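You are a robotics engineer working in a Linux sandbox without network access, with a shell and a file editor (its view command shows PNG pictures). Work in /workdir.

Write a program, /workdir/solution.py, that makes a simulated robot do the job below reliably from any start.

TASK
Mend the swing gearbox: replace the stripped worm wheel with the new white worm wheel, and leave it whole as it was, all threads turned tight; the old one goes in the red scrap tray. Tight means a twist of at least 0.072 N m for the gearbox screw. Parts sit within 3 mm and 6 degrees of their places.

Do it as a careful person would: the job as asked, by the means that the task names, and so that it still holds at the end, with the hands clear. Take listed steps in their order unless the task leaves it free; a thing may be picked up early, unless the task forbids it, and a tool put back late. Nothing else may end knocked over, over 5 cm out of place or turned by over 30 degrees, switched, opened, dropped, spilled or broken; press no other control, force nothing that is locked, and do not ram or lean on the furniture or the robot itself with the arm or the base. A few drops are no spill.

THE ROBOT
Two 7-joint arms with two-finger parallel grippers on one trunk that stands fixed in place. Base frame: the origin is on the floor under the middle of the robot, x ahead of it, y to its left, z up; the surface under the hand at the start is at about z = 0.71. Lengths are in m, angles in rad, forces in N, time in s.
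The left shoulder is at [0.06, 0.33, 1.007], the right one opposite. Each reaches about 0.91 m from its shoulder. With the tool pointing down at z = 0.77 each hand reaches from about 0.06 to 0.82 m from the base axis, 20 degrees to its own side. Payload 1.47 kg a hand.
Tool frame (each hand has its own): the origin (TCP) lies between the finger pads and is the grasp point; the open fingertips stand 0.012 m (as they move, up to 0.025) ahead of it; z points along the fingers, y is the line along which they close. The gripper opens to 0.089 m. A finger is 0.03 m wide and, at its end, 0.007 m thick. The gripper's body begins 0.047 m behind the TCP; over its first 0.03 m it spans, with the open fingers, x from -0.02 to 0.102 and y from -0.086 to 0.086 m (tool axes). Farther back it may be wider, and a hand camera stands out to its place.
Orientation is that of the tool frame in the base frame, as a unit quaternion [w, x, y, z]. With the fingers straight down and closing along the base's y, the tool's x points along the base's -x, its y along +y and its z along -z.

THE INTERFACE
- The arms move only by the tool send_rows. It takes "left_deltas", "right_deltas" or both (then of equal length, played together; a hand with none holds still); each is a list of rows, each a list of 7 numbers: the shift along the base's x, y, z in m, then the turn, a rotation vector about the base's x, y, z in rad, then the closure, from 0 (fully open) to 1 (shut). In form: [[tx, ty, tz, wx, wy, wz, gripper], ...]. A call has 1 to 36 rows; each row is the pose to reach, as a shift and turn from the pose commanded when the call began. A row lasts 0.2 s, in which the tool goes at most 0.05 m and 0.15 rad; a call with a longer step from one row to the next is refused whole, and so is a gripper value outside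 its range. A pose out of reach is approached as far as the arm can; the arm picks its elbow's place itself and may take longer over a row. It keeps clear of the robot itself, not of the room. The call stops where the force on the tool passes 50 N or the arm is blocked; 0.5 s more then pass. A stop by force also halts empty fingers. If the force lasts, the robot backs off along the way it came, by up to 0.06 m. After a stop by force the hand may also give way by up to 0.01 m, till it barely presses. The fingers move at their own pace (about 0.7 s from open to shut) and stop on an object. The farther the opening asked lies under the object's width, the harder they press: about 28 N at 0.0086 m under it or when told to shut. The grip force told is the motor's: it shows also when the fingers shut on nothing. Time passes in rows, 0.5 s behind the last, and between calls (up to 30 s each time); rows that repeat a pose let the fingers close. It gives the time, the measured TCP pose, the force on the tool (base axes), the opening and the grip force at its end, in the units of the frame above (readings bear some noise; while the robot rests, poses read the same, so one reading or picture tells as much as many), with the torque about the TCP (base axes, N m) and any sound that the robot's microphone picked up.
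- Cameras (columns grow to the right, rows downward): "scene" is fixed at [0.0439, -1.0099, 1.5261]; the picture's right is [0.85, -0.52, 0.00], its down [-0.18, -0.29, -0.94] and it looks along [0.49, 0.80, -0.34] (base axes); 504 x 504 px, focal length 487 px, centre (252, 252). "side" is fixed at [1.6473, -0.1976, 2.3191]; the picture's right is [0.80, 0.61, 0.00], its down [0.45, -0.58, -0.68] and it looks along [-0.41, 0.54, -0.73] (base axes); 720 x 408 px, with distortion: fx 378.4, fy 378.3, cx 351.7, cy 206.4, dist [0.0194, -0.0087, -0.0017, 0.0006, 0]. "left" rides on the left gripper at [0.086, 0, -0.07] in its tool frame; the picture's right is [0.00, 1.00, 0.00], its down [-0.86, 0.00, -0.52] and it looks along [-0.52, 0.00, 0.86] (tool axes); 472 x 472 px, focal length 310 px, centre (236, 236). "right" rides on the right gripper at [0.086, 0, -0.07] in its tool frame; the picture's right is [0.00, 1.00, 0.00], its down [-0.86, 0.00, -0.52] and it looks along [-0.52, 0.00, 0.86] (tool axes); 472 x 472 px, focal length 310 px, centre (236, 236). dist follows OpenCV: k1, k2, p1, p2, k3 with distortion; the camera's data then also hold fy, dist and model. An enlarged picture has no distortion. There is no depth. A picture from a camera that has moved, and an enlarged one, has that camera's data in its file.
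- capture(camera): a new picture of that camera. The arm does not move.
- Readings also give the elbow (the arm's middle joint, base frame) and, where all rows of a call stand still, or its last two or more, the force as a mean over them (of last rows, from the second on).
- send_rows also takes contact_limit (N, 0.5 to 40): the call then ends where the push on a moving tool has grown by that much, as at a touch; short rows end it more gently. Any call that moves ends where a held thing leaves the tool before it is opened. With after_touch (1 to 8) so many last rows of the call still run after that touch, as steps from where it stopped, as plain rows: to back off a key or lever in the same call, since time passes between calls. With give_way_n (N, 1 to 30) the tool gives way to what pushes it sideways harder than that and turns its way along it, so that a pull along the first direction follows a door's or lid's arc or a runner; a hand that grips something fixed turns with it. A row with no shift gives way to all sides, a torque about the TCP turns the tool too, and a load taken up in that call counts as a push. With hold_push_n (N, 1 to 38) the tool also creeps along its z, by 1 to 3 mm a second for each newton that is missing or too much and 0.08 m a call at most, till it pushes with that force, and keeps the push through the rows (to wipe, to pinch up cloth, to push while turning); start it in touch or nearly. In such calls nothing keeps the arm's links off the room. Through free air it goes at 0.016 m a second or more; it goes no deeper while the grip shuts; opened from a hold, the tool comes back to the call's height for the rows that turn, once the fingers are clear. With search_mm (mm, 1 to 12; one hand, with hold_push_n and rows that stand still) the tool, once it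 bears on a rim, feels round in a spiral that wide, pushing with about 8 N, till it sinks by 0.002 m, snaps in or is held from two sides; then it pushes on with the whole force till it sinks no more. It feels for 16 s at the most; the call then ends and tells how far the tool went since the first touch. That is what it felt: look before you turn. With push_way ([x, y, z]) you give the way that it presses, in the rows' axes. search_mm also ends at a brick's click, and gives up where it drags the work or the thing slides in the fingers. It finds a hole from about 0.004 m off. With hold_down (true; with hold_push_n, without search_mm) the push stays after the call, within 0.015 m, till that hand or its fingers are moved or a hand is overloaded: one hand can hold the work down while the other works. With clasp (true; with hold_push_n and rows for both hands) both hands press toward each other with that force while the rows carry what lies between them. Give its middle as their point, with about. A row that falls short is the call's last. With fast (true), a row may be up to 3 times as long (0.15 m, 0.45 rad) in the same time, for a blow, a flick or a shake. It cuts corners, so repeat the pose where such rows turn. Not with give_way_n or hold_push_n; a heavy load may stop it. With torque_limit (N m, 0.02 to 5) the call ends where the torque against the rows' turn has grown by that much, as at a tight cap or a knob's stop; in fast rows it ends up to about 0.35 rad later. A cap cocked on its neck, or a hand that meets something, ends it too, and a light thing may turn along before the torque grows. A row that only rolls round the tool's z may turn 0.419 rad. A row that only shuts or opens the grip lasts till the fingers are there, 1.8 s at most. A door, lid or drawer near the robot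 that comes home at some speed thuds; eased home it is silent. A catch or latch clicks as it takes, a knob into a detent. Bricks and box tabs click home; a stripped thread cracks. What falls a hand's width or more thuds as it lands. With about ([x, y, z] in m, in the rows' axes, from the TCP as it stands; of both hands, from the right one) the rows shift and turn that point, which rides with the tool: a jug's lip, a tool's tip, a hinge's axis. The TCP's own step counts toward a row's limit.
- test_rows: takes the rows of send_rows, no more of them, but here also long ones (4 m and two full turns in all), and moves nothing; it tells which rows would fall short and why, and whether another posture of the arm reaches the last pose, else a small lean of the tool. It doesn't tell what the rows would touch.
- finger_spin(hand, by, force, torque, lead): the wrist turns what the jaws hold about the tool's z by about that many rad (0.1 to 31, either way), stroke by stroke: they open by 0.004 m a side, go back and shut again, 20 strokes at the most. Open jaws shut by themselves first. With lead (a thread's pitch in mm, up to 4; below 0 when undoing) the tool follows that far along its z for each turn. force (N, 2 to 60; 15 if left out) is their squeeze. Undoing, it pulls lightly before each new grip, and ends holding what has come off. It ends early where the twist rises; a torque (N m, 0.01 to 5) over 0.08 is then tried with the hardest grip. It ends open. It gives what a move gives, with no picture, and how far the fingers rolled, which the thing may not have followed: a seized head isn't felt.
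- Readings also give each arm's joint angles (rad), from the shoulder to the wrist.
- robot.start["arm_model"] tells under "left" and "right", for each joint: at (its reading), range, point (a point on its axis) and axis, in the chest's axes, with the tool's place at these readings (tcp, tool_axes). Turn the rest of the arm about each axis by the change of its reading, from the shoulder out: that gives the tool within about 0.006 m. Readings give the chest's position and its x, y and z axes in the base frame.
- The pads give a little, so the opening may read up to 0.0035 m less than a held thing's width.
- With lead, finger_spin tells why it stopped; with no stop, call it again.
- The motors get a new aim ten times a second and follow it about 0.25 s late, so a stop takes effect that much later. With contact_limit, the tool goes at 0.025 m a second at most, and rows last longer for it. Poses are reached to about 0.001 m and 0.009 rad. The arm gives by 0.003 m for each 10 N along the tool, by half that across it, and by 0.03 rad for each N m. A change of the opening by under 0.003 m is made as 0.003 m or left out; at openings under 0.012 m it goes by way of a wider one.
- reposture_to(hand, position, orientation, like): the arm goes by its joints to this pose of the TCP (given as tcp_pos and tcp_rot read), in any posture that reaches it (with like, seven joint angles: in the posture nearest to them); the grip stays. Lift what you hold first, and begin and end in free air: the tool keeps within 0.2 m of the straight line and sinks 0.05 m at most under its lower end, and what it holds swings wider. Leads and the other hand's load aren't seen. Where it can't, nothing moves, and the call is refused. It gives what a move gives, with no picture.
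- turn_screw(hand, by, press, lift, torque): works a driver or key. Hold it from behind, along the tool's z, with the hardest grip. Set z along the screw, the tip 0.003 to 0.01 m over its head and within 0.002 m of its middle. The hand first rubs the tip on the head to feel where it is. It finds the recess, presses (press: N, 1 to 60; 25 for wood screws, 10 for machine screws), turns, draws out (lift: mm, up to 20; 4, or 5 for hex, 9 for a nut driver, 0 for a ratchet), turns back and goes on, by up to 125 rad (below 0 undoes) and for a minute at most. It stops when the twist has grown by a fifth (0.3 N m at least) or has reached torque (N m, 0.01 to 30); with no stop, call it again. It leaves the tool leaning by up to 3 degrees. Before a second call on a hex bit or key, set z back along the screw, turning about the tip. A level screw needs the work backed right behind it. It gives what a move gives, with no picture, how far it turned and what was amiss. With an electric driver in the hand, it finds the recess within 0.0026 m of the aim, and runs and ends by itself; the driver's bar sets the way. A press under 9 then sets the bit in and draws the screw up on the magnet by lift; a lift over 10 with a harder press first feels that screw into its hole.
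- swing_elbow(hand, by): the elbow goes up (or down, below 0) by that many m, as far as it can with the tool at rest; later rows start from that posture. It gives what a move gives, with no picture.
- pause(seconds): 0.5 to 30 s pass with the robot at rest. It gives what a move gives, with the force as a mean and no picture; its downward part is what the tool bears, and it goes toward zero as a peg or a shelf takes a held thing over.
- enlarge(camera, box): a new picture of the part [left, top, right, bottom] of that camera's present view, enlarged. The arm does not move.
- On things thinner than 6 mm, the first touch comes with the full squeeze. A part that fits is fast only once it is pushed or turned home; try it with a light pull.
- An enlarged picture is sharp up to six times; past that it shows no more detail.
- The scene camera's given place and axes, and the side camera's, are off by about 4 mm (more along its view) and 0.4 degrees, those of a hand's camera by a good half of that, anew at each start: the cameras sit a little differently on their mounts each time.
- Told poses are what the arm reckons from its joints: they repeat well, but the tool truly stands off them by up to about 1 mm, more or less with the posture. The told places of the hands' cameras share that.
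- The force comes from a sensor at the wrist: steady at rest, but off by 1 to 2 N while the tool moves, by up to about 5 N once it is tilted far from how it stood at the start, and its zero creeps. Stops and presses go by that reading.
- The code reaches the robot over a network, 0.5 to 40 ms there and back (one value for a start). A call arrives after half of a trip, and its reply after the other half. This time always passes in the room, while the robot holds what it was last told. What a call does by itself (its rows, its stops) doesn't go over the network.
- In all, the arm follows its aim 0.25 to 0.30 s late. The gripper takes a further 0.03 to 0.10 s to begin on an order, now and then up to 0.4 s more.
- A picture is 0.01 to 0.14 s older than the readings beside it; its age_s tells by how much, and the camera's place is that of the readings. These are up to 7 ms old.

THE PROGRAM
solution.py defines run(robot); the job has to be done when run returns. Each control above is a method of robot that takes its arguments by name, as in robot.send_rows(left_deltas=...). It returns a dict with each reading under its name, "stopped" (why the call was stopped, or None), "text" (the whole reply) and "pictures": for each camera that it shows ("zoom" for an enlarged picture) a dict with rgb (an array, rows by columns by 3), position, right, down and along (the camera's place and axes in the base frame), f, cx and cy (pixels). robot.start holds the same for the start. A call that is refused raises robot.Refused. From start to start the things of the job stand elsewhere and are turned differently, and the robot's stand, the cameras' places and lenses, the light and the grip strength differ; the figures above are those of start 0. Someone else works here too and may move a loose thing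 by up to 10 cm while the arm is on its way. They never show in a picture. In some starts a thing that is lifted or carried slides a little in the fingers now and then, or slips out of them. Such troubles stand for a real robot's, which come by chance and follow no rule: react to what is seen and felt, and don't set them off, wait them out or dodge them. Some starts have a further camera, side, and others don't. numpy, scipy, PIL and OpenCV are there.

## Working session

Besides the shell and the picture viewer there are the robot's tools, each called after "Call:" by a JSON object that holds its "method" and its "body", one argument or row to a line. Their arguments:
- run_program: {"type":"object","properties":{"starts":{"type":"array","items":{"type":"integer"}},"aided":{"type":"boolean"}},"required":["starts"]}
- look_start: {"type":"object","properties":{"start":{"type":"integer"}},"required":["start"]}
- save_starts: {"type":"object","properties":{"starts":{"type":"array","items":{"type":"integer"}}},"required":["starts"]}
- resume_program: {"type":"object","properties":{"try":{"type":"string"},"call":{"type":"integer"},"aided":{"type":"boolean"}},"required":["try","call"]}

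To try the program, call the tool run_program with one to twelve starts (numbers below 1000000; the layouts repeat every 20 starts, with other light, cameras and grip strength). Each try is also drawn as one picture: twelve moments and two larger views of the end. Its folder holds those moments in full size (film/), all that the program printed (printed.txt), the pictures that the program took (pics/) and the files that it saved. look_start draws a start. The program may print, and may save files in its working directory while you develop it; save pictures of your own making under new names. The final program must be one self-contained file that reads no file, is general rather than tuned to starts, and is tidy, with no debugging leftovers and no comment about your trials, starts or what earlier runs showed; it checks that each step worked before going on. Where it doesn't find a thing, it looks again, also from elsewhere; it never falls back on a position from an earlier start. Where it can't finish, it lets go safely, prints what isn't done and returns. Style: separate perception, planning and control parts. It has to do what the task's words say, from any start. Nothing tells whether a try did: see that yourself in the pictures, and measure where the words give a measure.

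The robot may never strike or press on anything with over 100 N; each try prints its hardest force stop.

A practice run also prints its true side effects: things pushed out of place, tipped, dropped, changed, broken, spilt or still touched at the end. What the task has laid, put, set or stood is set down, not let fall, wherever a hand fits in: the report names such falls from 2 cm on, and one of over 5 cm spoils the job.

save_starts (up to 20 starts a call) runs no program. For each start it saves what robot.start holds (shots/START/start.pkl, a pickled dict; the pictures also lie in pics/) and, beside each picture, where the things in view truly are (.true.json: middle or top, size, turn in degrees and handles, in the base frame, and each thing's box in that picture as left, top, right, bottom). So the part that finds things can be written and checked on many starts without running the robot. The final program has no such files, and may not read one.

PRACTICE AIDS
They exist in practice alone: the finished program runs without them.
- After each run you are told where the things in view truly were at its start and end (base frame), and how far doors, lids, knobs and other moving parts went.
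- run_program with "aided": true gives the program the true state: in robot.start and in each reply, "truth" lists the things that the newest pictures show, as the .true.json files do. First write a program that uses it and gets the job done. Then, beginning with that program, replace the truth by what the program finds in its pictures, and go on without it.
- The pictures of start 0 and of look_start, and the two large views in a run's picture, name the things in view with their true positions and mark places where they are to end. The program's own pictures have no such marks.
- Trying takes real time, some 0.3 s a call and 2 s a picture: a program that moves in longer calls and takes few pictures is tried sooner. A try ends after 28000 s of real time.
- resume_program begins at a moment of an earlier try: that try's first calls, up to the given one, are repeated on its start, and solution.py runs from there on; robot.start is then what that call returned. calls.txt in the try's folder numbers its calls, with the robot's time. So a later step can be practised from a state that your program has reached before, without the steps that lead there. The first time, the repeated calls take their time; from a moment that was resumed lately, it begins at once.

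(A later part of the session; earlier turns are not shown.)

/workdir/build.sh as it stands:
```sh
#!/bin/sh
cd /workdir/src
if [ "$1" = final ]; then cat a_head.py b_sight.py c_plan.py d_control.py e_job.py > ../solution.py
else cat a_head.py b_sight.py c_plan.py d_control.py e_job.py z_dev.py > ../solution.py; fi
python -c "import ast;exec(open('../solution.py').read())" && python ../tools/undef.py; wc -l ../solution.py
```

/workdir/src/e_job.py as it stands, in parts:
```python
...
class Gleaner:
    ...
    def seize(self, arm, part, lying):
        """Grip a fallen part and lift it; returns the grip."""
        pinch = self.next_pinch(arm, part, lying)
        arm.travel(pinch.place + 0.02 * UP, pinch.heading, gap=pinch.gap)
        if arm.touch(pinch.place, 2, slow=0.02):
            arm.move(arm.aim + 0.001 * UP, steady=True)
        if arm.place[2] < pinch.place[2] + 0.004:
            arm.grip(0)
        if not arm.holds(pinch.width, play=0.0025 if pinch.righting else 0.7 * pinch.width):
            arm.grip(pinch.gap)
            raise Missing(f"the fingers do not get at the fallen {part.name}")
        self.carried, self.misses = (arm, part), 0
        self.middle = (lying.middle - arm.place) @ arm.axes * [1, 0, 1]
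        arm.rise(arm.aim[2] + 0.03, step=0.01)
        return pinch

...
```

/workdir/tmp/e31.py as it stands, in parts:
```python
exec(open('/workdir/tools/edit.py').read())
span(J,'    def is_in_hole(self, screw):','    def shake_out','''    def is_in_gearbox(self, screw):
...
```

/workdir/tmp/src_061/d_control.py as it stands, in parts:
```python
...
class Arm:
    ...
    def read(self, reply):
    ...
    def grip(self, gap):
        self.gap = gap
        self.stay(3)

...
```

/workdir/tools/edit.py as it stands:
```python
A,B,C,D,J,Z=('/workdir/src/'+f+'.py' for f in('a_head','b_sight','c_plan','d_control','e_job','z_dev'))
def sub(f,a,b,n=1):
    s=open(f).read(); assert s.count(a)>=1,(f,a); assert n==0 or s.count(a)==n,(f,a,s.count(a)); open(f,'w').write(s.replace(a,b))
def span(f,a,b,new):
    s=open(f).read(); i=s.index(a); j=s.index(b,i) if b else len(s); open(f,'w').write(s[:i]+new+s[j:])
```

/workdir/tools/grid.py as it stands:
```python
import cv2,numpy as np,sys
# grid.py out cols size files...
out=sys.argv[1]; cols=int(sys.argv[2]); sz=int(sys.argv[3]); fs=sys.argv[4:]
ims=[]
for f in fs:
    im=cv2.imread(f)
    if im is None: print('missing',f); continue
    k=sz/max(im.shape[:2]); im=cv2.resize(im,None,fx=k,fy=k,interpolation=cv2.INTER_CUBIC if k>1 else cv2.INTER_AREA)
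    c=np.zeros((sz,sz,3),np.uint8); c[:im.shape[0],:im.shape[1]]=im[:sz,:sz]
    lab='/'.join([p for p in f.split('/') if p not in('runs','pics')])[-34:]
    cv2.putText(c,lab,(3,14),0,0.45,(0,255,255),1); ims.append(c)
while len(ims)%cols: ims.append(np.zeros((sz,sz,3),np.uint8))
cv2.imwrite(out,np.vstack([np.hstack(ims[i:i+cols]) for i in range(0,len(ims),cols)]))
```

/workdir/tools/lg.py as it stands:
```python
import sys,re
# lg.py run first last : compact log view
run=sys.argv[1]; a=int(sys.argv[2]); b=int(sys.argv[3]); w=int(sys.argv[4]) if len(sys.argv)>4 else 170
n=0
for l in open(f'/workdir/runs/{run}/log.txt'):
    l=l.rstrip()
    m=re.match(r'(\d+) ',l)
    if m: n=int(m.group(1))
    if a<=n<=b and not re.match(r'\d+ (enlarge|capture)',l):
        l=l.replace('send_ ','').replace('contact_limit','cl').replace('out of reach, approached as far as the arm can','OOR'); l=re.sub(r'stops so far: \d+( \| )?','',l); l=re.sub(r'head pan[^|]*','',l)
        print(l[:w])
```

Call:
{"method": "run_program", "body": {
  "starts": [340,343,348,351,357,359],
  "aided": true
}}

```text
start 340: the program ran to its end; ended at 1605 s after 832 calls; force stops 0; side effects: none; picture: runs/062_start340/film.png
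truly, at the start (base frame, m): pedestal fan motor middle [0.497, -0.101, 0.766], turned -88.0 degrees; white worm wheel middle [0.536, -0.286, 0.736], turned 135.0 degrees; black gearbox cover middle [0.498, -0.151, 0.788], turned -88.0 degrees; gearbox screw middle [0.466, -0.122, 0.773], turned -88.0 degrees; gearbox screw middle [0.468, -0.182, 0.773], turned -88.0 degrees; gearbox screw middle [0.53, -0.18, 0.773], turned -88.0 degrees; cream pull knob middle [0.498, -0.151, 0.823], turned -88.0 degrees; gear scrap top [0.509, 0.087, 0.714], turned -80.0 degrees; red scrap tray middle [0.509, 0.087, 0.722], turned -80.0 degrees; gearbox leaflet middle [0.706, -0.098, 0.844], turned -90.0 degrees; copper wire middle [0.63, 0.333, 0.718]; blue screwdriver middle [0.467, -0.34, 0.733], turned -90.0 degrees; gear board middle [0.515, -0.34, 0.721], turned -90.0 degrees
truly, at the end (base frame, m): pedestal fan motor middle [0.496, -0.102, 0.766], turned -89.0 degrees; white worm wheel middle [0.31, 0.045, 0.728], turned 134.0 degrees; black gearbox cover middle [0.498, -0.152, 0.788], turned -89.0 degrees; gearbox screw middle [0.56, -0.359, 0.725], turned 127.0 degrees; gearbox screw middle [0.561, -0.391, 0.725], turned 74.0 degrees; gearbox screw middle [0.561, -0.422, 0.725], turned 137.0 degrees; cream pull knob middle [0.385, 0.042, 0.723], turned -88.0 degrees; gear scrap top [0.509, 0.087, 0.714], turned -80.0 degrees; gear board middle [0.516, -0.34, 0.721], turned -90.0 degrees; blue screwdriver middle [0.468, -0.34, 0.733], turned -90.0 degrees; cotton thread middle [0.746, -0.325, 0.71]; gearbox leaflet middle [0.706, -0.098, 0.844], turned -90.0 degrees; wire spool middle [0.35, 0.794, 0.785], turned -90.0 degrees; copper wire middle [0.63, 0.333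, 0.718]
truly, parts that move: red side cutters handle turns from 0 (shut) to 38 (open) degrees: -0 at the start, -0 to -0 on the way, -0 at the end
The gearbox is mended.
call 141 experiment>let_go>stay: a screw is not in the hand
call 190 experiment>take_out>retrieve>glean>seize>grip>stay[screw]: the fingers do not get at the fallen screw
call 368 experiment>take_out>retrieve>glean>seize>grip>stay[screw]: the fingers do not get at the fallen screw
call 459 experiment>take_out>park>insert>travel: a screw has slipped from the hand
call 463 experiment>let_go>stay: a screw is not in the hand
screw 0 True 149 520
call 565 experiment>let_go>stay: a screw is not in the hand
screw 1 True 573 665
call 709 experiment>let_go>stay: a screw is not in the hand
call 762 experiment>take_out>retrieve>glean>turn_over>lay>lean_over[screw]: what the right hand held has slipped from it
screw 2 True 717 832
calls 832 cpu 218

start 343: the program ran to its end; ended at 1173 s after 586 calls; force stops 0; side effects: none; picture: runs/062_start343/film.png
truly, at the start (base frame, m): pedestal fan motor middle [0.458, -0.098, 0.766], turned -83.0 degrees; white worm wheel middle [0.616, -0.312, 0.736], turned 158.0 degrees; black gearbox cover middle [0.464, -0.148, 0.788], turned -83.0 degrees; gearbox screw middle [0.43, -0.122, 0.773], turned -83.0 degrees; gearbox screw middle [0.437, -0.181, 0.773], turned -83.0 degrees; gearbox screw middle [0.499, -0.174, 0.773], turned -83.0 degrees; cream pull knob middle [0.464, -0.148, 0.823], turned -83.0 degrees; gear scrap top [0.612, 0.05, 0.714], turned -91.0 degrees; blue screwdriver middle [0.564, -0.341, 0.733], turned -90.0 degrees; gear board middle [0.612, -0.342, 0.721], turned -90.0 degrees; red scrap tray middle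 [0.612, 0.05, 0.722], turned -91.0 degrees
truly, at the end (base frame, m): pedestal fan motor middle [0.458, -0.098, 0.766], turned -83.0 degrees; white worm wheel middle [0.506, 0.087, 0.728], turned 158.0 degrees; black gearbox cover middle [0.465, -0.148, 0.788], turned -84.0 degrees; gearbox screw middle [0.657, -0.36, 0.725], turned 136.0 degrees; gearbox screw middle [0.658, -0.391, 0.725], turned -13.0 degrees; gearbox screw middle [0.656, -0.424, 0.725], turned -14.0 degrees; cream pull knob middle [0.362, -0.331, 0.723], turned -83.0 degrees; gear scrap top [0.612, 0.05, 0.714], turned -91.0 degrees; gear board middle [0.612, -0.342, 0.721], turned -90.0 degrees; blue screwdriver middle [0.564, -0.341, 0.733], turned -90.0 degrees; cotton thread middle [0.846, -0.325, 0.71]; gearbox leaflet middle [0.806, -0.098, 0.844], turned -90.0 degrees; wire spool middle [0.45, 0.794, 0.785], turned -90.0 degrees; red scrap tray middle [0.612, 0.05, 0.722], turned -91.0 degrees
truly, parts that move: red side cutters handle turns from 0 (shut) to 38 (open) degrees: -0 at the start, -0 to -0 on the way, -0 at the end
The gearbox is mended.
call 132 experiment>let_go>stay: a screw is not in the hand
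screw 0 True 140 232
call 275 experiment>let_go>stay: a screw is not in the hand
call 341 experiment>take_out>retrieve>glean>seize>grip>stay[screw]: the fingers do not get at the fallen screw
screw 1 True 283 443
call 487 experiment>let_go>stay: a screw is not in the hand
screw 2 True 495 586
calls 586 cpu 108

start 348: the program ran to its end; ended at 1525 s after 836 calls; force stops 0; side effects: none; picture: runs/062_start348/film.png
truly, at the start (base frame, m): pedestal fan motor middle [0.462, -0.046, 0.766], turned -42.0 degrees; white worm wheel middle [0.529, -0.261, 0.736], turned 18.0 degrees; black gearbox cover middle [0.499, -0.08, 0.788], turned -42.0 degrees; gearbox screw middle [0.456, -0.083, 0.773], turned -42.0 degrees; gearbox screw middle [0.542, -0.077, 0.773], turned -42.0 degrees; cream pull knob middle [0.499, -0.08, 0.823], turned -42.0 degrees; gear scrap top [0.515, 0.133, 0.714], turned -90.0 degrees; blue screwdriver middle [0.464, -0.298, 0.733], turned -89.0 degrees; gear board middle [0.512, -0.296, 0.721], turned -89.0 degrees; red scrap tray middle [0.515, 0.133, 0.722], turned -90.0 degrees; gearbox leaflet middle [0.706, -0.048, 0.844], turned -90.0 degrees; copper wire middle [0.63, 0.383, 0.718]
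truly, at the end (base frame, m): pedestal fan motor middle [0.462, -0.047, 0.766], turned -42.0 degrees; white worm wheel middle [0.298, 0.061, 0.728], turned 18.0 degrees; black gearbox cover middle [0.499, -0.08, 0.788], turned -43.0 degrees; gearbox screw middle [0.472, -0.312, 0.721], turned 168.0 degrees; gearbox screw middle [0.596, -0.244, 0.713], turned -136.0 degrees; cream pull knob middle [0.412, 0.132, 0.723], turned -41.0 degrees; gear scrap top [0.515, 0.133, 0.714], turned -90.0 degrees; blue screwdriver middle [0.464, -0.298, 0.733], turned -89.0 degrees; gear board middle [0.512, -0.296, 0.721], turned -89.0 degrees; copper wire middle [0.63, 0.383, 0.718]; wire spool middle [0.35, 0.844, 0.785], turned -90.0 degrees
truly, parts that move: red side cutters handle turns from 0 (shut) to 38 (open) degrees: -0 at the start, -0 to -0 on the way, -0 at the end; orange side cutters handle turns from 0 (shut) to 38 (open) degrees: 0 at the start, 0 to 0 on the way, 0 at the end
The gearbox is mended.
call 127 experiment>let_go>stay: a screw is not in the hand
call 239 experiment>take_out>retrieve>glean>seize>grip>stay[screw]: the fingers do not get at the fallen screw
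call 271 experiment>take_out>retrieve>glean>seize>grip>stay[screw]: the fingers do not get at the fallen screw
call 301 experiment>take_out>retrieve>glean>seize>grip>stay[screw]: the fingers do not get at the fallen screw
call 327 experiment>take_out>retrieve>glean>seize>travel[screw]: something is in the way of the right hand
screw 0 False 135 337
call 379 experiment>let_go>stay: a screw is not in the hand
screw 1 True 387 478
call 521 experiment>let_go>stay: a screw is not in the hand
call 571 experiment>take_out>retrieve>glean>turn_over>lay>lean_over>travel[screw]: what the right hand held has slipped from it
call 727 experiment>take_out>retrieve>glean>locate_fallen>search_fallen>search>recognise>examine[screw]: the screw is not to be seen
call 796 experiment>take_out>retrieve>glean>seize>grip>stay[screw]: the fingers do not get at the fallen screw
call 826 experiment>take_out>retrieve>glean>seize>grip>stay[screw]: the fingers do not get at the fallen screw
screw 2 False 530 836
calls 836 cpu 275

start 351: the program ran to its end; ended at 1074 s after 538 calls; force stops 1, the hardest at 50 N; side effects: none; picture: runs/062_start351/film.png
truly, at the start (base frame, m): pedestal fan motor middle [0.432, -0.104, 0.766], turned -136.0 degrees; white worm wheel middle [0.582, -0.362, 0.737], turned -90.0 degrees; black gearbox cover middle [0.396, -0.138, 0.788], turned -136.0 degrees; gearbox screw middle [0.396, -0.095, 0.773], turned -136.0 degrees; gearbox screw middle [0.396, -0.182, 0.773], turned -136.0 degrees; cream pull knob middle [0.396, -0.138, 0.823], turned -136.0 degrees; gear scrap top [0.514, 0.107, 0.714], turned -83.0 degrees; blue screwdriver middle [0.467, -0.34, 0.733], turned -90.0 degrees; gear board middle [0.515, -0.34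, 0.721], turned -90.0 degrees; red scrap tray middle [0.514, 0.107, 0.722], turned -83.0 degrees; gearbox leaflet middle [0.706, -0.098, 0.844], turned -90.0 degrees; copper wire middle [0.63, 0.333, 0.718]
truly, at the end (base frame, m): pedestal fan motor middle [0.431, -0.104, 0.766], turned -136.0 degrees; white worm wheel middle [0.312, 0.15, 0.728], turned -107.0 degrees; black gearbox cover middle [0.395, -0.138, 0.788], turned -136.0 degrees; gearbox screw middle [0.56, -0.358, 0.725], turned 136.0 degrees; gearbox screw middle [0.56, -0.39, 0.725], turned 74.0 degrees; gearbox screw middle [0.559, -0.423, 0.725], turned -104.0 degrees; cream pull knob middle [0.391, 0.149, 0.723], turned -120.0 degrees; gear scrap top [0.514, 0.107, 0.714], turned -83.0 degrees; gear board middle [0.515, -0.34, 0.721], turned -90.0 degrees; blue screwdriver middle [0.467, -0.34, 0.733], turned -90.0 degrees; cotton thread middle [0.746, -0.325, 0.71]; gearbox leaflet middle [0.706, -0.098, 0.844], turned -90.0 degrees; wire spool middle [0.35, 0.794, 0.785], turned -90.0 degrees; copper wire middle [0.63, 0.333, 0.718]
truly, parts that move: red side cutters handle turns from 0 (shut) to 38 (open) degrees: -0 at the start, -0 to -0 on the way, -0 at the end
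The gearbox is mended.
call 125 experiment>let_go>stay: a screw is not in the hand
call 171 experiment>take_out>retrieve>glean>seize>grip>stay[screw]: the fingers do not get at the fallen screw
screw 0 True 133 277
call 317 experiment>let_go>stay: a screw is not in the hand
screw 1 True 325 396
call 438 experiment>let_go>stay: a screw is not in the hand
screw 2 True 446 538
calls 538 cpu 95

start 357: the program ran to its end; ended at 1175 s after 583 calls; force stops 0; side effects: none; picture: runs/062_start357/film.png
truly, at the start (base frame, m): pedestal fan motor middle [0.395, 0.012, 0.766], turned -73.0 degrees; white worm wheel middle [0.595, -0.282, 0.736], turned 104.0 degrees; black gearbox cover middle [0.41, -0.036, 0.788], turned -73.0 degrees; gearbox screw middle [0.371, -0.016, 0.773], turned -73.0 degrees; gearbox screw middle [0.389, -0.074, 0.773], turned -73.0 degrees; gearbox screw middle [0.448, -0.055, 0.773], turned -73.0 degrees; cream pull knob middle [0.41, -0.036, 0.823], turned -73.0 degrees; gear scrap top [0.568, 0.102, 0.714], turned -83.0 degrees; blue screwdriver middle [0.517, -0.29, 0.733], turned -90.0 degrees; gear board middle [0.565, -0.29, 0.721], turned -90.0 degrees; gearbox leaflet middle [0.756, -0.048, 0.844], turned -90.0 degrees; red scrap tray middle [0.568, 0.102, 0.722], turned -83.0 degrees
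truly, at the end (base frame, m): pedestal fan motor middle [0.394, 0.012, 0.766], turned -73.0 degrees; white worm wheel middle [0.545, -0.015, 0.728], turned 103.0 degrees; black gearbox cover middle [0.409, -0.037, 0.788], turned -74.0 degrees; gearbox screw middle [0.609, -0.308, 0.725], turned -8.0 degrees; gearbox screw middle [0.609, -0.34, 0.725], turned 53.0 degrees; gearbox screw middle [0.608, -0.372, 0.725], turned 83.0 degrees; cream pull knob middle [0.448, 0.189, 0.723], turned -73.0 degrees; gear scrap top [0.568, 0.102, 0.714], turned -83.0 degrees; gear board middle [0.565, -0.29, 0.721], turned -90.0 degrees; blue screwdriver middle [0.517, -0.29, 0.733], turned -90.0 degrees; cotton thread middle [0.796, -0.275, 0.71]; gearbox leaflet middle [0.756, -0.048, 0.844], turned -90.0 degrees; red scrap tray middle [0.568, 0.102, 0.722], turned -83.0 degrees
truly, parts that move: red side cutters handle turns from 0 (shut) to 38 (open) degrees: -0 at the start, -0 to -0 on the way, -0 at the end
The gearbox is mended.
call 123 experiment>let_go>stay: a screw is not in the hand
screw 0 True 131 288
call 329 experiment>let_go>stay: a screw is not in the hand
screw 1 True 337 409
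call 452 experiment>let_go>stay: a screw is not in the hand
call 483 experiment>take_out>retrieve>glean>seize>grip>stay[screw]: the fingers do not get at the fallen screw
screw 2 True 460 583
calls 583 cpu 128

start 359: the program ran to its end; ended at 1181 s after 605 calls; force stops 0; side effects: none; picture: runs/062_start359/film.png
truly, at the start (base frame, m): pedestal fan motor middle [0.468, -0.002, 0.766], turned -98.0 degrees; white worm wheel middle [0.579, -0.221, 0.736], turned 12.0 degrees; black gearbox cover middle [0.461, -0.051, 0.788], turned -98.0 degrees; gearbox screw middle [0.434, -0.017, 0.773], turned -98.0 degrees; gearbox screw middle [0.426, -0.076, 0.773], turned -98.0 degrees; gearbox screw middle [0.487, -0.085, 0.773], turned -98.0 degrees; cream pull knob middle [0.461, -0.051, 0.823], turned -98.0 degrees; gear scrap top [0.518, 0.206, 0.714], turned -87.0 degrees; blue screwdriver middle [0.467, -0.24, 0.733], turned -90.0 degrees; gear board middle [0.515, -0.24, 0.721], turned -90.0 degrees; red scrap tray middle [0.518, 0.206, 0.722], turned -87.0 degrees; gearbox leaflet middle [0.706, 0.002, 0.844], turned -90.0 degrees
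truly, at the end (base frame, m): pedestal fan motor middle [0.467, -0.002, 0.766], turned -99.0 degrees; white worm wheel middle [0.257, -0.076, 0.728], turned 12.0 degrees; black gearbox cover middle [0.46, -0.051, 0.788], turned -100.0 degrees; gearbox screw middle [0.559, -0.259, 0.725], turned 5.0 degrees; gearbox screw middle [0.559, -0.29, 0.725], turned 35.0 degrees; gearbox screw middle [0.56, -0.322, 0.725], turned -26.0 degrees; cream pull knob middle [0.356, 0.122, 0.723], turned -98.0 degrees; gear scrap top [0.518, 0.206, 0.714], turned -87.0 degrees; gear board middle [0.515, -0.24, 0.721], turned -90.0 degrees; blue screwdriver middle [0.467, -0.24, 0.733], turned -90.0 degrees; cotton thread middle [0.746, -0.225, 0.71]; gearbox leaflet middle [0.706, 0.002, 0.844], turned -90.0 degrees; copper wire middle [0.63, 0.433, 0.718]; red scrap tray middle [0.518, 0.206, 0.722], turned -87.0 degrees
truly, parts that move: red side cutters handle turns from 0 (shut) to 38 (open) degrees: -0 at the start, -0 to -0 on the way, -0 at the end
The gearbox is mended.
call 136 experiment>let_go>stay: a screw is not in the hand
call 167 experiment>take_out>retrieve>glean>turn_over>lay>lean_over>travel[screw]: what the right hand held has slipped from it
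screw 0 True 144 267
call 311 experiment>let_go>stay: a screw is not in the hand
call 363 experiment>take_out>retrieve>glean>turn_over>lay>lean_over[screw]: what the right hand held has slipped from it
screw 1 True 319 463
call 505 experiment>let_go>stay: a screw is not in the hand
screw 2 True 514 605
calls 605 cpu 109
```

```bash
cd /workdir && grep -n -i "force passed\|50 N\|passed" runs/062_start351/log.txt | cut -c1-400 | head; for r in 340:186:190 340:364:368 343:337:341 351:167:171 357:479:483; do IFS=: read s a b <<< $r; echo "== $s"; python tools/lg.py 062_start$s $((a-3)) $b 230 | grep -v "^>>" | grep -v "find_part" ; done
```

```text
391:170 340 send_ r 0.4854 -0.2008 0.7384 h-1.463 F -0.6 0.7 1.1 Tz 0.0 o 0.004 J -0.4 0.7 -0.6 0.5 2.2 n=3 stopped in row 3 (right hand): the force on the tool passed its limit at 50 N (the readings are from after the stop); the commanded pose is now the measured one
== 340
184 340 r 0.5166 -0.169 0.8829 h1.632 F 0.3 0.2 0.2 Tz 0.01 o 0.0 J 0.0 0.3 -0.1 0.9 -1.24 n=10
## find_lying Lying(middle=([ 0.512 , -0.1079, 0.7817]), tilt=(1.3439035240356338), direction=(4.638314906310615), score=0.8073272109031677)
186 346 r 0.5128 -0.1194 0.88 h1.599 F 0.1 0.3 0.3 Tz 0.01 o 0.0179 J 0.1 0.4 -0.1 0.9 -1.09 n=4
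187 348 r 0.5121 -0.1197 0.8217 h1.599 F 0.2 -0.1 0.0 Tz 0.01 o 0.0179 J 0.1 0.4 -0.2 0.7 -1.03 n=2 cl=8
188 352 r 0.5121 -0.1205 0.802 h1.599 F 0.3 0.1 -0.1 Tz 0.02 o 0.0179 J 0.1 0.4 -0.2 0.7 -1.02 n=14 cl=2
189 353 r 0.5121 -0.1205 0.8021 h1.599 F 0.2 0.0 -0.2 Tz 0.02 o 0.0 J 0.1 0.4 -0.2 0.7 -1.02 n=3
190 355 r 0.5121 -0.1205 0.802 h1.599 F 0.3 0.0 -0.3 Tz 0.02 o 0.0179 J 0.1 0.4 -0.2 0.7 -1.02 n=3
## TROUBLE the fingers do not get at the fallen screw
== 340
## truth screws [0.357, -0.404, 0.718] 0 [0.468, -0.182, 0.773] 0 [0.53, -0.18, 0.773] 0
362 670 r 0.3303 -0.442 0.8832 h0.954 F 0.1 0.3 -0.1 Tz 0.02 o 0.0 J -0.1 -0.3 -0.2 0.9 -1.19 n=10
## find_lying Lying(middle=([ 0.3573, -0.4043, 0.7224]), tilt=(0.0), direction=(-0.07407407407407408), score=0.8898298740386963)
364 674 r 0.3574 -0.404 0.8806 h-0.004 F 0.1 0.2 -0.2 Tz 0.01 o 0.0168 J -0.2 -0.0 -0.0 0.9 -0.23 n=6
365 679 r 0.3576 -0.4042 0.7614 h-0.000 F 0.1 0.1 -0.2 Tz 0.01 o 0.0168 J -0.2 -0.0 -0.0 0.4 -0.23 n=3 cl=8
366 683 r 0.3579 -0.4044 0.7415 h-0.002 F -0.2 0.6 -0.1 Tz 0.02 o 0.0168 J -0.2 -0.0 -0.0 0.3 -0.24 n=14 cl=2
367 684 r 0.3575 -0.4045 0.7414 h0.000 F -0.1 0.4 -0.1 Tz 0.01 o 0.0 J -0.2 -0.0 0.0 0.3 -0.25 n=3
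368 685 r 0.3575 -0.4045 0.7414 h0.000 F 0.0 0.4 -0.1 Tz 0.02 o 0.0168 J -0.2 -0.0 0.0 0.3 -0.25 n=3
## TROUBLE the fingers do not get at the fallen screw
== 343
## truth screws [0.453, -0.405, 0.718] 0 [0.499, -0.174, 0.773] 0 [0.657, -0.36, 0.725] 0
335 671 r 0.4277 -0.4447 0.8816 h1.015 F -0.1 0.4 0.0 Tz -0.02 o 0.0 J -0.2 -0.1 -0.0 0.8 -1.3 n=10
## find_lying Lying(middle=([ 0.4591, -0.411 , 0.7126]), tilt=(3.141592653589793), direction=(0.07407407407407406), score=0.838184118270874)
337 676 r 0.4537 -0.4051 0.8793 h0.000 F -0.1 0.0 -0.1 Tz 0.0 o 0.0167 J -0.3 0.1 0.0 0.8 -0.2 n=7
338 681 r 0.4536 -0.4053 0.7609 h0.000 F -0.2 0.3 0.0 Tz 0.01 o 0.0167 J -0.3 0.1 -0.0 0.4 -0.17 n=3 cl=8
339 685 r 0.4539 -0.4053 0.7403 h0.000 F -0.2 0.5 -0.3 Tz 0.0 o 0.0167 J -0.3 0.1 -0.1 0.4 -0.13 n=14 cl=2
340 686 r 0.454 -0.4053 0.7403 h0.000 F 0.1 0.7 -0.2 Tz 0.0 o 0.0 J -0.3 0.1 -0.1 0.4 -0.13 n=3
341 687 r 0.454 -0.4053 0.7403 h0.000 F -0.1 0.4 -0.3 Tz 0.0 o 0.0167 J -0.3 0.1 -0.1 0.4 -0.13 n=3
## TROUBLE the fingers do not get at the fallen screw
== 351
164 323 r 0.4809 -0.2381 0.8825 h1.517 F -0.3 1.0 0.6 Tz 0.0 o 0.0 J -0.5 0.7 0.0 0.8 -1.32 n=10
## find_lying Lying(middle=([ 0.484 , -0.1898, 0.7126]), tilt=(3.141592653589793), direction=(0.1111111111111111), score=2.1594760417938232)
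166 328 r 0.4851 -0.2005 0.8793 h-1.455 F -0.9 0.1 0.5 Tz 0.0 o 0.0168 J -0.7 1.0 -0.1 0.8 1.8 n=10
167 334 r 0.4855 -0.2005 0.7554 h-1.460 F -0.7 0.2 0.2 Tz 0.0 o 0.0168 J -0.5 0.7 -0.6 0.6 2.16 n=4 cl=8
168 338 r 0.4855 -0.2004 0.7353 h-1.463 F -0.6 0.2 0.7 Tz 0.0 o 0.0168 J -0.4 0.7 -0.6 0.5 2.2 n=14 cl=2 stopped in row 14 (right hand): touch
169 338 r 0.4851 -0.2006 0.7364 h-1.463 F -0.9 -0.1 0.5 Tz -0.01 o 0.0168 J -0.4 0.7 -0.6 0.5 2.2 n=1
170 340 r 0.4854 -0.2008 0.7384 h-1.463 F -0.6 0.7 1.1 Tz 0.0 o 0.004 J -0.4 0.7 -0.6 0.5 2.2 n=3 stopped in row 3 (right hand): the force on the tool passed its limit at 50 N (the readings are from after the stop); the commanded 
171 341 r 0.4854 -0.2008 0.7385 h-1.463 F -0.2 0.2 0.4 Tz 0.0 o 0.0168 J -0.4 0.7 -0.6 0.5 2.2 n=3
## TROUBLE the fingers do not get at the fallen screw
== 357
477 975 r 0.4799 -0.3757 0.8824 h1.198 F -0.5 0.2 -0.3 Tz 0.0 o 0.0 J -0.1 0.0 0.0 0.8 -1.31 n=10
## find_lying Lying(middle=([ 0.5096, -0.326 , 0.715 ]), tilt=(1.3439035240356338), direction=(1.5707963267948966), score=0.8199567794799805)
479 980 r 0.5093 -0.3256 0.8797 h1.574 F -0.5 0.0 -0.1 Tz 0.0 o 0.0168 J -0.1 0.1 -0.0 0.8 -1.56 n=5
480 986 r 0.5098 -0.3255 0.7555 h1.574 F -0.7 -0.1 -0.2 Tz 0.0 o 0.0168 J -0.1 0.1 -0.1 0.5 -1.5 n=4 cl=8
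481 987 r 0.5099 -0.3254 0.7554 h1.574 F -0.6 -0.1 -0.2 Tz 0.0 o 0.0168 J -0.1 0.1 -0.1 0.5 -1.5 n=14 cl=2 stopped in row 3 (right hand): touch
482 988 r 0.51 -0.3254 0.7562 h1.574 F -0.7 -0.2 -0.3 Tz 0.0 o 0.0168 J -0.1 0.1 -0.1 0.5 -1.5 n=1
483 989 r 0.51 -0.3254 0.7562 h1.574 F -0.8 -0.1 -0.4 Tz 0.0 o 0.0168 J -0.1 0.1 -0.1 0.5 -1.5 n=3
## TROUBLE the fingers do not get at the fallen screw
```

```bash
cd /workdir && python tools/lg.py 062_start340 368 372 230 | grep -v "^>>" | grep -v find_part;  python tools/lg.py 062_start343 341 345 230 | grep -v "^>>" | grep -v find_part; python tools/lg.py 062_start351 160 175 230 | grep truth; grep -h -A1 "glean>seize>grip>stay" runs/062_*/log.txt | grep send_ | cut -c1-150 | grep -v "o 0.01[67]"; python tools/grid.py tmp/g.png 3 420 runs/062_start340/p369.png runs/062_start343/p342.png runs/062_start351/p172.png
```

```text
368 685 r 0.3575 -0.4045 0.7414 h0.000 F 0.0 0.4 -0.1 Tz 0.02 o 0.0168 J -0.2 -0.0 0.0 0.3 -0.25 n=3
## TROUBLE the fingers do not get at the fallen screw
## truth screws [0.4, -0.363, 0.713] 77
371 687 l 0.3303 0.4498 1.0 h0.421 F 0.0 0.0 -0.1 Tz 0.0 o 0.0 J -0.4 -0.0 -0.0 1.3 0.01 n=3
372 688 r 0.3575 -0.4045 0.7414 h0.000 F 0.0 0.3 0.0 Tz 0.02 o 0.0168 J -0.2 -0.0 0.0 0.3 -0.25 n=3
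341 687 r 0.454 -0.4053 0.7403 h0.000 F -0.1 0.4 -0.3 Tz 0.0 o 0.0167 J -0.3 0.1 -0.1 0.4 -0.13 n=3
## TROUBLE the fingers do not get at the fallen screw
## truth screws [0.44, -0.306, 0.713] 77
344 689 l 0.3301 0.45 1.0001 h0.417 F 0.4 0.1 -0.6 Tz 0.0 o 0.0 J -0.4 -0.0 -0.0 1.3 0.01 n=3
345 690 r 0.454 -0.4053 0.7403 h0.000 F 0.0 0.7 -0.1 Tz 0.0 o 0.0167 J -0.3 0.1 -0.1 0.4 -0.13 n=3
## truth screws [0.484, -0.19, 0.717] 180
189 353 send_ r 0.5121 -0.1205 0.8021 h1.599 F 0.2 0.0 -0.2 Tz 0.02 o 0.0 J 0.1 0.4 -0.2 0.7 -1.02 n=3 
324 593 send_ r 0.5824 -0.2845 0.7432 h-2.345 F 0.1 0.4 -0.3 Tz 0.03 o 0.0088 J -2.0 1.9 1.3 1.2 1.68 n=3 
347 642 send_ r 0.363 -0.3949 0.7359 h1.049 F -0.1 0.2 0.1 Tz 0.02 o 0.0088 J 0.1 -0.3 0.1 0.3 -1.32 n=3 
367 684 send_ r 0.3575 -0.4045 0.7414 h0.000 F -0.1 0.4 -0.1 Tz 0.01 o 0.0 J -0.2 -0.0 0.0 0.3 -0.25 n=3 
414 763 send_ r 0.3928 -0.3764 0.736 h1.011 F -0.1 0.4 -0.5 Tz 0.01 o 0.0088 J 0.6 -0.6 0.4 0.3 -1.41 n=3 
434 802 send_ r 0.3627 -0.3948 0.7356 h1.119 F 0.1 0.4 -0.6 Tz 0.02 o 0.0088 J 0.1 -0.3 0.1 0.3 -1.38 n=3 
454 842 send_ r 0.3574 -0.4042 0.7416 h0.002 F -0.3 0.3 -0.5 Tz 0.02 o 0.0088 J -0.2 -0.0 -0.0 0.3 -0.24 n=3 
507 942 send_ r 0.3576 -0.4011 0.7411 h-0.002 F -0.3 0.6 -0.5 Tz 0.01 o 0.0088 J -0.0 -0.2 0.1 0.3 -0.27 n=3 
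610 1162 send_ r 0.5496 -0.2413 0.7446 h-1.744 F 0.0 0.7 -0.5 Tz 0.01 o 0.0091 J 0.1 0.0 -0.0 0.5 1.94 n=3 
632 1207 send_ r 0.3603 -0.3932 0.7365 h1.397 F -0.1 0.7 -0.5 Tz 0.02 o 0.0088 J 0.1 -0.3 0.1 0.2 -1.67 n=3 
652 1247 send_ r 0.358 -0.4055 0.7412 h0.004 F -0.1 0.6 -0.3 Tz 0.01 o 0.0088 J -0.2 -0.0 0.0 0.3 -0.27 n=3 
735 1424 send_ r 0.551 -0.3161 0.7433 h-2.062 F -0.2 1.0 0.8 Tz 0.01 o 0.0088 J 0.2 -0.2 0.1 0.5 1.99 n=3 
756 1466 send_ r 0.363 -0.3947 0.7356 h1.045 F -0.1 0.9 -0.1 Tz 0.0 o 0.0088 J 0.0 -0.2 0.1 0.2 -1.33 n=3 
798 1539 send_ r 0.3534 -0.4169 0.7364 h1.047 F -0.3 1.0 -0.1 Tz 0.0 o 0.0088 J 0.8 -1.0 0.4 0.3 -1.64 n=3 
819 1581 send_ r 0.3591 -0.4055 0.7417 h-0.004 F -0.1 0.7 1.2 Tz 0.0 o 0.0088 J -0.2 -0.0 -0.0 0.3 -0.24 n=3 
177 341 send_ r 0.5391 -0.2016 0.7365 h-0.136 F -0.2 -0.1 0.0 Tz 0.0 o 0.0151 J 0.0 0.2 -0.2 0.5 0.56 n=3 
199 389 send_ r 0.4658 -0.3929 0.7366 h0.738 F 0.1 0.2 0.3 Tz 0.0 o 0.0089 J -0.2 0.0 -0.0 0.4 -0.88 n=3 
219 434 send_ r 0.4526 -0.4029 0.7408 h0.002 F 0.1 0.1 0.4 Tz 0.01 o 0.0089 J -0.3 0.1 -0.1 0.4 -0.12 n=3 
320 644 send_ r 0.4735 -0.3315 0.7366 h2.428 F 0.0 0.2 0.6 Tz -0.01 o 0.0092 J 0.2 -0.2 0.2 0.4 -2.55 n=3 
340 686 send_ r 0.454 -0.4053 0.7403 h0.000 F 0.1 0.7 -0.2 Tz 0.0 o 0.0 J -0.3 0.1 -0.1 0.4 -0.13 n=3 
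388 770 send_ r 0.4412 -0.3215 0.7364 h1.609 F -0.3 0.6 0.1 Tz 0.0 o 0.0092 J 0.5 -0.4 0.3 0.4 -1.82 n=3 
410 812 send_ r 0.459 -0.3919 0.7363 h1.184 F -0.3 0.5 -0.4 Tz 0.0 o 0.0089 J -0.2 0.0 -0.0 0.4 -1.33 n=3 
430 853 send_ r 0.4525 -0.4035 0.7411 h-0.006 F 0.0 0.8 -0.2 Tz 0.0 o 0.0089 J -0.3 0.1 -0.1 0.4 -0.12 n=3 
531 1067 send_ r 0.6227 -0.28 0.7433 h0.032 F 0.0 0.8 0.1 Tz -0.01 o 0.0092 J -0.1 0.2 -0.2 0.7 0.17 n=3 
553 1109 send_ r 0.4635 -0.3941 0.7364 h0.737 F 0.1 0.5 -0.2 Tz 0.0 o 0.0089 J -0.2 0.0 -0.0 0.4 -0.87 n=3 
573 1149 send_ r 0.4518 -0.4038 0.741 h-0.002 F 0.1 0.5 0.1 Tz -0.02 o 0.0089 J -0.3 0.1 -0.1 0.4 -0.12 n=3 
238 434 send_ r 0.4037 -0.0421 0.7507 h0.832 F 0.0 0.1 0.4 Tz 0.0 o 0.0 J -1.7 2.4 0.6 0.6 -0.53 n=3 
270 487 send_ r 0.406 -0.0454 0.7508 h1.082 F -0.3 0.0 0.2 Tz 0.01 o 0.0 J 0.3 0.4 -0.3 0.5 -0.21 n=3 
300 539 send_ r 0.4035 -0.0423 0.7511 h0.557 F -0.3 0.3 0.4 Tz 0.0 o 0.0 J 0.3 0.4 -0.3 0.5 0.34 n=3 
423 781 send_ r 0.528 -0.163 0.7349 h1.534 F -0.2 0.2 0.2 Tz 0.0 o 0.0088 J -0.3 0.6 -0.6 0.6 -0.76 n=3 
445 826 send_ r 0.359 -0.3539 0.736 h1.227 F -0.4 0.2 0.1 Tz 0.01 o 0.0092 J 0.1 -0.2 0.0 0.2 -1.34 n=3 
465 868 send_ r 0.3553 -0.3661 0.7403 h-0.004 F -0.1 0.4 0.5 Tz 0.01 o 0.0088 J -0.2 0.1 -0.0 0.3 -0.1 n=3 
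567 1079 send_ r 0.5505 -0.1572 0.7359 h-1.668 F -0.5 0.8 0.2 Tz 0.01 o 0.0088 J -0.2 0.5 -0.5 0.6 2.35 n=3 
796 1460 send_ r 0.5875 -0.259 0.7435 h-2.022 F -0.4 0.7 -0.2 Tz 0.01 o 0.0208 J -0.4 0.6 -0.5 0.7 2.52 n=3 
826 1514 send_ r 0.5884 -0.2402 0.7434 h2.620 F -0.4 0.6 -0.6 Tz 0.0 o 0.024 J -0.3 0.4 -0.4 0.7 -2.17 n=3 
170 340 send_ r 0.4854 -0.2008 0.7384 h-1.463 F -0.6 0.7 1.1 Tz 0.0 o 0.004 J -0.4 0.7 -0.6 0.5 2.2 n=3 stopped in row 3 (right hand): the force on th
201 390 send_ r 0.4795 -0.1863 0.7365 h-0.639 F -1.1 0.5 0.3 Tz 0.0 o 0.0092 J -0.1 0.4 -0.4 0.5 1.24 n=3 
223 435 send_ r 0.3694 -0.4036 0.7363 h-0.116 F -0.6 0.7 0.5 Tz 0.01 o 0.0092 J -0.2 0.0 0.0 0.3 -0.12 n=3 
244 478 send_ r 0.3619 -0.3925 0.7362 h1.045 F -0.7 0.8 0.4 Tz 0.0 o 0.0089 J 0.0 -0.2 0.1 0.3 -1.28 n=3 
264 517 send_ r 0.3578 -0.4035 0.7412 h-0.006 F -0.4 0.9 0.1 Tz 0.0 o 0.0089 J -0.2 -0.0 0.0 0.3 -0.24 n=3 
362 720 send_ r 0.509 -0.3806 0.7442 h2.306 F -0.8 0.6 0.5 Tz 0.0 o 0.0092 J -0.4 0.3 -0.2 0.5 -2.25 n=3 
383 762 send_ r 0.3576 -0.4041 0.7414 h0.000 F -1.0 0.5 0.7 Tz 0.0 o 0.0089 J -0.2 -0.0 0.0 0.3 -0.25 n=3 
483 966 send_ r 0.4162 -0.2227 0.7364 h-0.624 F -0.9 0.5 0.8 Tz 0.0 o 0.0089 J -0.3 0.5 -0.3 0.4 1.17 n=3 
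505 1009 send_ r 0.3625 -0.3923 0.7366 h1.089 F -0.9 0.7 0.5 Tz -0.01 o 0.0089 J 0.0 -0.2 0.1 0.3 -1.33 n=3 
525 1049 send_ r 0.3569 -0.4036 0.741 h0.002 F -1.0 0.8 0.2 Tz -0.01 o 0.0089 J -0.2 -0.0 0.0 0.3 -0.25 n=3 
233 431 send_ r 0.6015 -0.1107 0.7352 h2.342 F -0.2 -0.2 -0.3 Tz 0.01 o 0.0155 J -0.3 0.9 -0.9 1.0 -1.41 n=3 
255 477 send_ r 0.4189 -0.3431 0.7364 h0.797 F -0.8 0.2 0.4 Tz 0.01 o 0.0089 J -0.0 -0.0 0.0 0.3 -0.84 n=3 
275 519 send_ r 0.4048 -0.3545 0.7409 h0.004 F -0.5 -0.1 -0.3 Tz 0.01 o 0.0089 J -0.2 0.1 -0.0 0.3 -0.04 n=3 
355 698 send_ r 0.4728 -0.1779 0.7435 h2.735 F -0.5 0.0 -0.4 Tz 0.0 o 0.0096 J 0.3 0.0 -0.0 0.4 -2.35 n=3 
376 743 send_ r 0.4048 -0.3641 0.7354 h-1.673 F -0.6 0.0 -0.5 Tz 0.0 o 0.0089 J -0.5 0.4 -0.2 0.3 1.72 n=3 
396 788 send_ r 0.4059 -0.3545 0.7414 h0.002 F -0.5 -0.3 -0.5 Tz 0.0 o 0.0089 J -0.2 0.1 -0.0 0.3 -0.04 n=3 
529 1068 send_ r 0.5595 -0.345 0.7436 h-1.537 F -1.1 -0.5 -0.3 Tz -0.01 o 0.0089 J -0.0 -0.0 0.0 0.5 1.5 n=3 
550 1109 send_ r 0.4101 -0.3434 0.7358 h1.263 F -0.9 -0.2 -0.1 Tz -0.01 o 0.0089 J 0.0 -0.1 0.0 0.3 -1.32 n=3 
570 1150 send_ r 0.4054 -0.3542 0.7409 h0.002 F -0.6 -0.8 0.0 Tz -0.01 o 0.0089 J -0.2 0.1 -0.0 0.3 -0.04 n=3 
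163 307 send_ r 0.5051 -0.1658 0.7443 h-0.010 F -0.6 -0.6 0.6 Tz 0.0 o 0.0156 J 0.2 0.1 -0.1 0.5 0.42 n=3 
214 392 send_ r 0.3886 -0.2373 0.7362 h0.000 F -0.8 -0.2 0.5 Tz -0.01 o 0.0092 J 0.0 0.2 -0.1 0.3 0.35 n=3 
234 435 send_ r 0.3604 -0.297 0.7355 h1.361 F -0.5 0.0 0.4 Tz 0.0 o 0.0088 J 0.2 -0.1 0.0 0.2 -1.26 n=3 
254 476 send_ r 0.3561 -0.304 0.7412 h-0.002 F -1.1 -0.2 0.7 Tz 0.0 o 0.0088 J -0.1 0.2 -0.0 0.3 0.1 n=3 
356 686 send_ r 0.5084 -0.2595 0.7443 h2.545 F -0.6 -0.2 0.6 Tz 0.0 o 0.0156 J -0.3 0.4 -0.3 0.5 -2.15 n=3 
410 776 send_ r 0.3322 -0.3237 0.7366 h0.421 F -0.5 -0.3 0.9 Tz 0.0 o 0.0088 J 0.2 -0.2 0.0 0.2 -0.41 n=3 
430 817 send_ r 0.3594 -0.293 0.7359 h1.361 F -0.3 -0.5 0.6 Tz 0.0 o 0.0088 J 0.2 -0.1 0.0 0.2 -1.25 n=3 
450 858 send_ r 0.3563 -0.3058 0.7409 h-0.002 F -0.2 -0.4 0.4 Tz 0.01 o 0.0088 J -0.1 0.2 -0.0 0.3 0.08 n=3 
551 1070 send_ r 0.5663 -0.0573 0.7364 h-1.885 F -0.4 -0.4 0.7 Tz 0.0 o 0.0088 J 0.2 0.3 -0.3 0.7 2.57 n=3 
572 1116 send_ r 0.3588 -0.2927 0.7354 h1.434 F -0.6 -0.2 0.8 Tz 0.0 o 0.0088 J 0.2 -0.1 0.0 0.2 -1.33 n=3 
592 1156 send_ r 0.3562 -0.3051 0.7415 h-0.002 F -0.9 -0.1 0.9 Tz 0.01 o 0.0088 J -0.1 0.2 -0.0 0.3 0.09 n=3 
```

View /workdir/tmp/g.png

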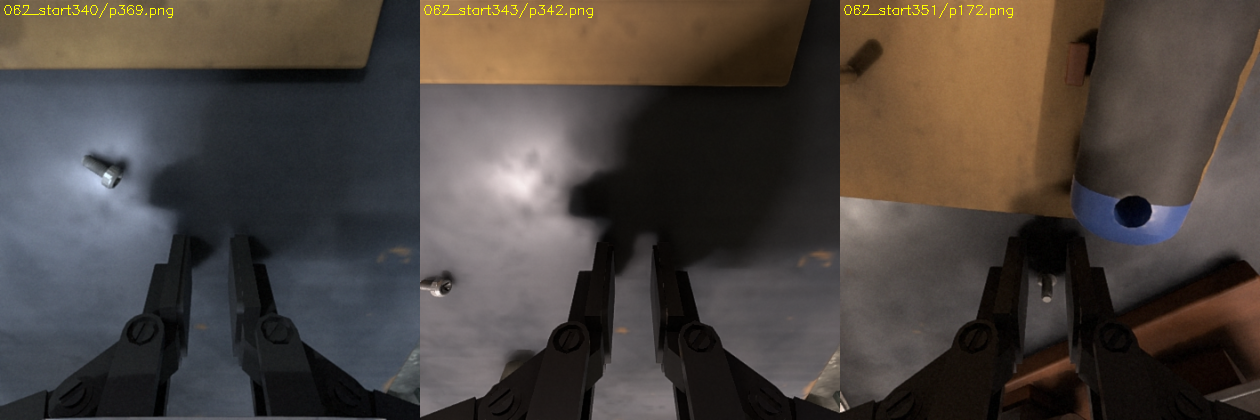

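```bash
cd /workdir && python tools/lg.py 062_start348 120 836 200 | grep "truth screws\|TROUBLE\|STEP" | cut -c1-150 | uniq | head -60; python tools/lg.py 062_start348 120 836 200 | grep -B1 -A1 "find_lying" | grep -B1 ">> .*seize" | cut -c1-200
```

```text
## TROUBLE a screw is not in the hand
## truth screws [0.472, -0.312, 0.721] 77 [0.501, -0.123, 0.773] 0 [0.542, -0.077, 0.773] 0
## STEP 50 after call 135
## truth screws [0.472, -0.312, 0.721] 77 [0.501, -0.123, 0.773] 0
## truth screws [0.472, -0.312, 0.721] 77
## truth screws [0.472, -0.312, 0.721] 77 [0.501, -0.123, 0.773] 0 [0.542, -0.077, 0.773] 0
## TROUBLE the fingers do not get at the fallen screw
## truth screws [0.501, -0.123, 0.773] 0 [0.542, -0.077, 0.773] 0
## TROUBLE the fingers do not get at the fallen screw
## TROUBLE something is in the way of the right hand
## truth screws [0.5, -0.123, 0.777] 0 [0.542, -0.077, 0.773] 0
## TROUBLE a screw is not in the hand
## truth screws [0.472, -0.312, 0.721] 77 [0.528, -0.167, 0.713] 77 [0.542, -0.077, 0.773] 0
## STEP 51 after call 387
## truth screws [0.472, -0.312, 0.721] 77 [0.528, -0.167, 0.713] 77
## truth screws [0.354, -0.368, 0.713] 77 [0.472, -0.312, 0.721] 77
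## truth screws [0.355, -0.365, 0.718] 0 [0.472, -0.312, 0.721] 77
## truth screws [0.472, -0.312, 0.721] 77 [0.557, -0.297, 0.856] 1
## truth screws [0.472, -0.312, 0.721] 77 [0.558, -0.353, 0.733] 1
## truth screws [0.472, -0.312, 0.721] 77 [0.557, -0.345, 0.725] 0
## truth screws [0.472, -0.312, 0.721] 77 [0.542, -0.077, 0.773] 0 [0.557, -0.345, 0.725] 0
## truth screws [0.472, -0.312, 0.721] 77 [0.542, -0.077, 0.777] 0 [0.557, -0.345, 0.725] 0
## TROUBLE a screw is not in the hand
## truth screws [0.472, -0.312, 0.721] 77 [0.55, -0.158, 0.713] 77 [0.557, -0.345, 0.725] 0
## STEP 52 after call 530
## TROUBLE what the right hand held has slipped from it
## truth screws [0.472, -0.312, 0.721] 77 [0.557, -0.345, 0.725] 0 [0.594, -0.248, 0.717] 31
## truth screws [0.472, -0.312, 0.721] 77 [0.557, -0.345, 0.725] 0 [0.595, -0.247, 0.717] 37
## truth screws [0.472, -0.312, 0.721] 77 [0.557, -0.345, 0.725] 0
## truth screws [0.472, -0.312, 0.721] 77 [0.557, -0.345, 0.725] 0 [0.596, -0.244, 0.713] 77
## truth screws [0.557, -0.345, 0.725] 0 [0.596, -0.244, 0.713] 77
## truth screws [0.557, -0.345, 0.725] 0
## truth screws [0.472, -0.312, 0.721] 77 [0.557, -0.345, 0.725] 0
## truth screws [0.557, -0.345, 0.725] 0
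## TROUBLE the screw is not to be seen
## truth screws [0.557, -0.345, 0.725] 0 [0.596, -0.244, 0.713] 77
## truth screws [0.472, -0.312, 0.721] 77 [0.557, -0.345, 0.725] 0
## truth screws [0.557, -0.345, 0.725] 0
## truth screws [0.557, -0.345, 0.725] 0 [0.596, -0.244, 0.713] 77
## truth screws [0.472, -0.312, 0.721] 77 [0.557, -0.345, 0.725] 0 [0.596, -0.244, 0.713] 77
## TROUBLE the fingers do not get at the fallen screw
## truth screws [0.557, -0.345, 0.725] 0 [0.596, -0.244, 0.713] 77
## TROUBLE the fingers do not get at the fallen screw
## truth screws [0.596, -0.244, 0.713] 77
## find_lying Lying(middle=([ 0.4119, -0.0335, 0.7266]), tilt=(3.141592653589793), direction=(0.03703703703703703), score=0.8729255199432373)
>> experiment>take_out>retrieve>glean>seize>travel[screw]
--
## find_lying Lying(middle=([ 0.4117, -0.034 , 0.7266]), tilt=(3.141592653589793), direction=(0.03703703703703703), score=0.8429436087608337)
>> experiment>take_out>retrieve>glean>seize>travel[screw]
--
## find_lying Lying(middle=([ 0.4139, -0.0353, 0.7266]), tilt=(3.141592653589793), direction=(0.03703703703703703), score=0.803707480430603)
>> experiment>take_out>retrieve>glean>seize>travel[screw]
--
## find_lying Lying(middle=([ 0.4119, -0.0335, 0.7266]), tilt=(3.141592653589793), direction=(0.03703703703703703), score=0.8315762281417847)
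>> experiment>take_out>retrieve>glean>seize>travel[screw]
--
## find_lying Lying(middle=([ 0.5282, -0.1629, 0.715 ]), tilt=(1.3439035240356338), direction=(1.5337592897578596), score=1.205670952796936)
>> experiment>take_out>retrieve>glean>seize>travel[screw]
--
## find_lying Lying(middle=([ 0.3551, -0.3641, 0.715 ]), tilt=(1.3439035240356338), direction=(1.2217304763960306), score=1.1480332612991333)
>> experiment>take_out>retrieve>glean>seize>travel[screw]
--
## find_lying Lying(middle=([ 0.3605, -0.372 , 0.7126]), tilt=(3.141592653589793), direction=(0.1111111111111111), score=0.8097319602966309)
>> experiment>take_out>retrieve>glean>seize>travel[screw]
--
## find_lying Lying(middle=([ 0.55 , -0.1635, 0.715 ]), tilt=(1.3439035240356338), direction=(4.611930129259331), score=1.191437005996704)
>> experiment>take_out>retrieve>glean>seize>travel[screw]
--
## find_lying Lying(middle=([ 0.5947, -0.2406, 0.715 ]), tilt=(1.3439035240356338), direction=(1.6448704008689705), score=1.401052713394165)
>> experiment>take_out>retrieve>glean>seize>travel[screw]
--
## find_lying Lying(middle=([ 0.5947, -0.2402, 0.715 ]), tilt=(1.3439035240356338), direction=(1.6448704008689705), score=1.427146315574646)
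>> experiment>take_out>retrieve>glean>seize>travel[screw]
```

```bash
cd /workdir && cat > tmp/e32.py <<'EOF'
exec(open('/workdir/tools/edit.py').read())
sub(J,'''        if arm.place[2] < pinch.place[2] + 0.004:
            arm.grip(0)
''','''        if arm.place[2] < pinch.place[2] + 0.004:
            for gap in (pinch.width + 0.0035, pinch.width - 0.001, 0):
                arm.grip(gap)
''')
sub(J,'"""Grip a fallen part and lift it; returns the grip."""','"""Grip a fallen part, closing in on it gently, and lift it; returns the grip."""')
EOF
python tmp/e32.py; ./build.sh
```

```text
undefined [] unused ['persistent_id', 'persistent_load']
2492 ../solution.py
```

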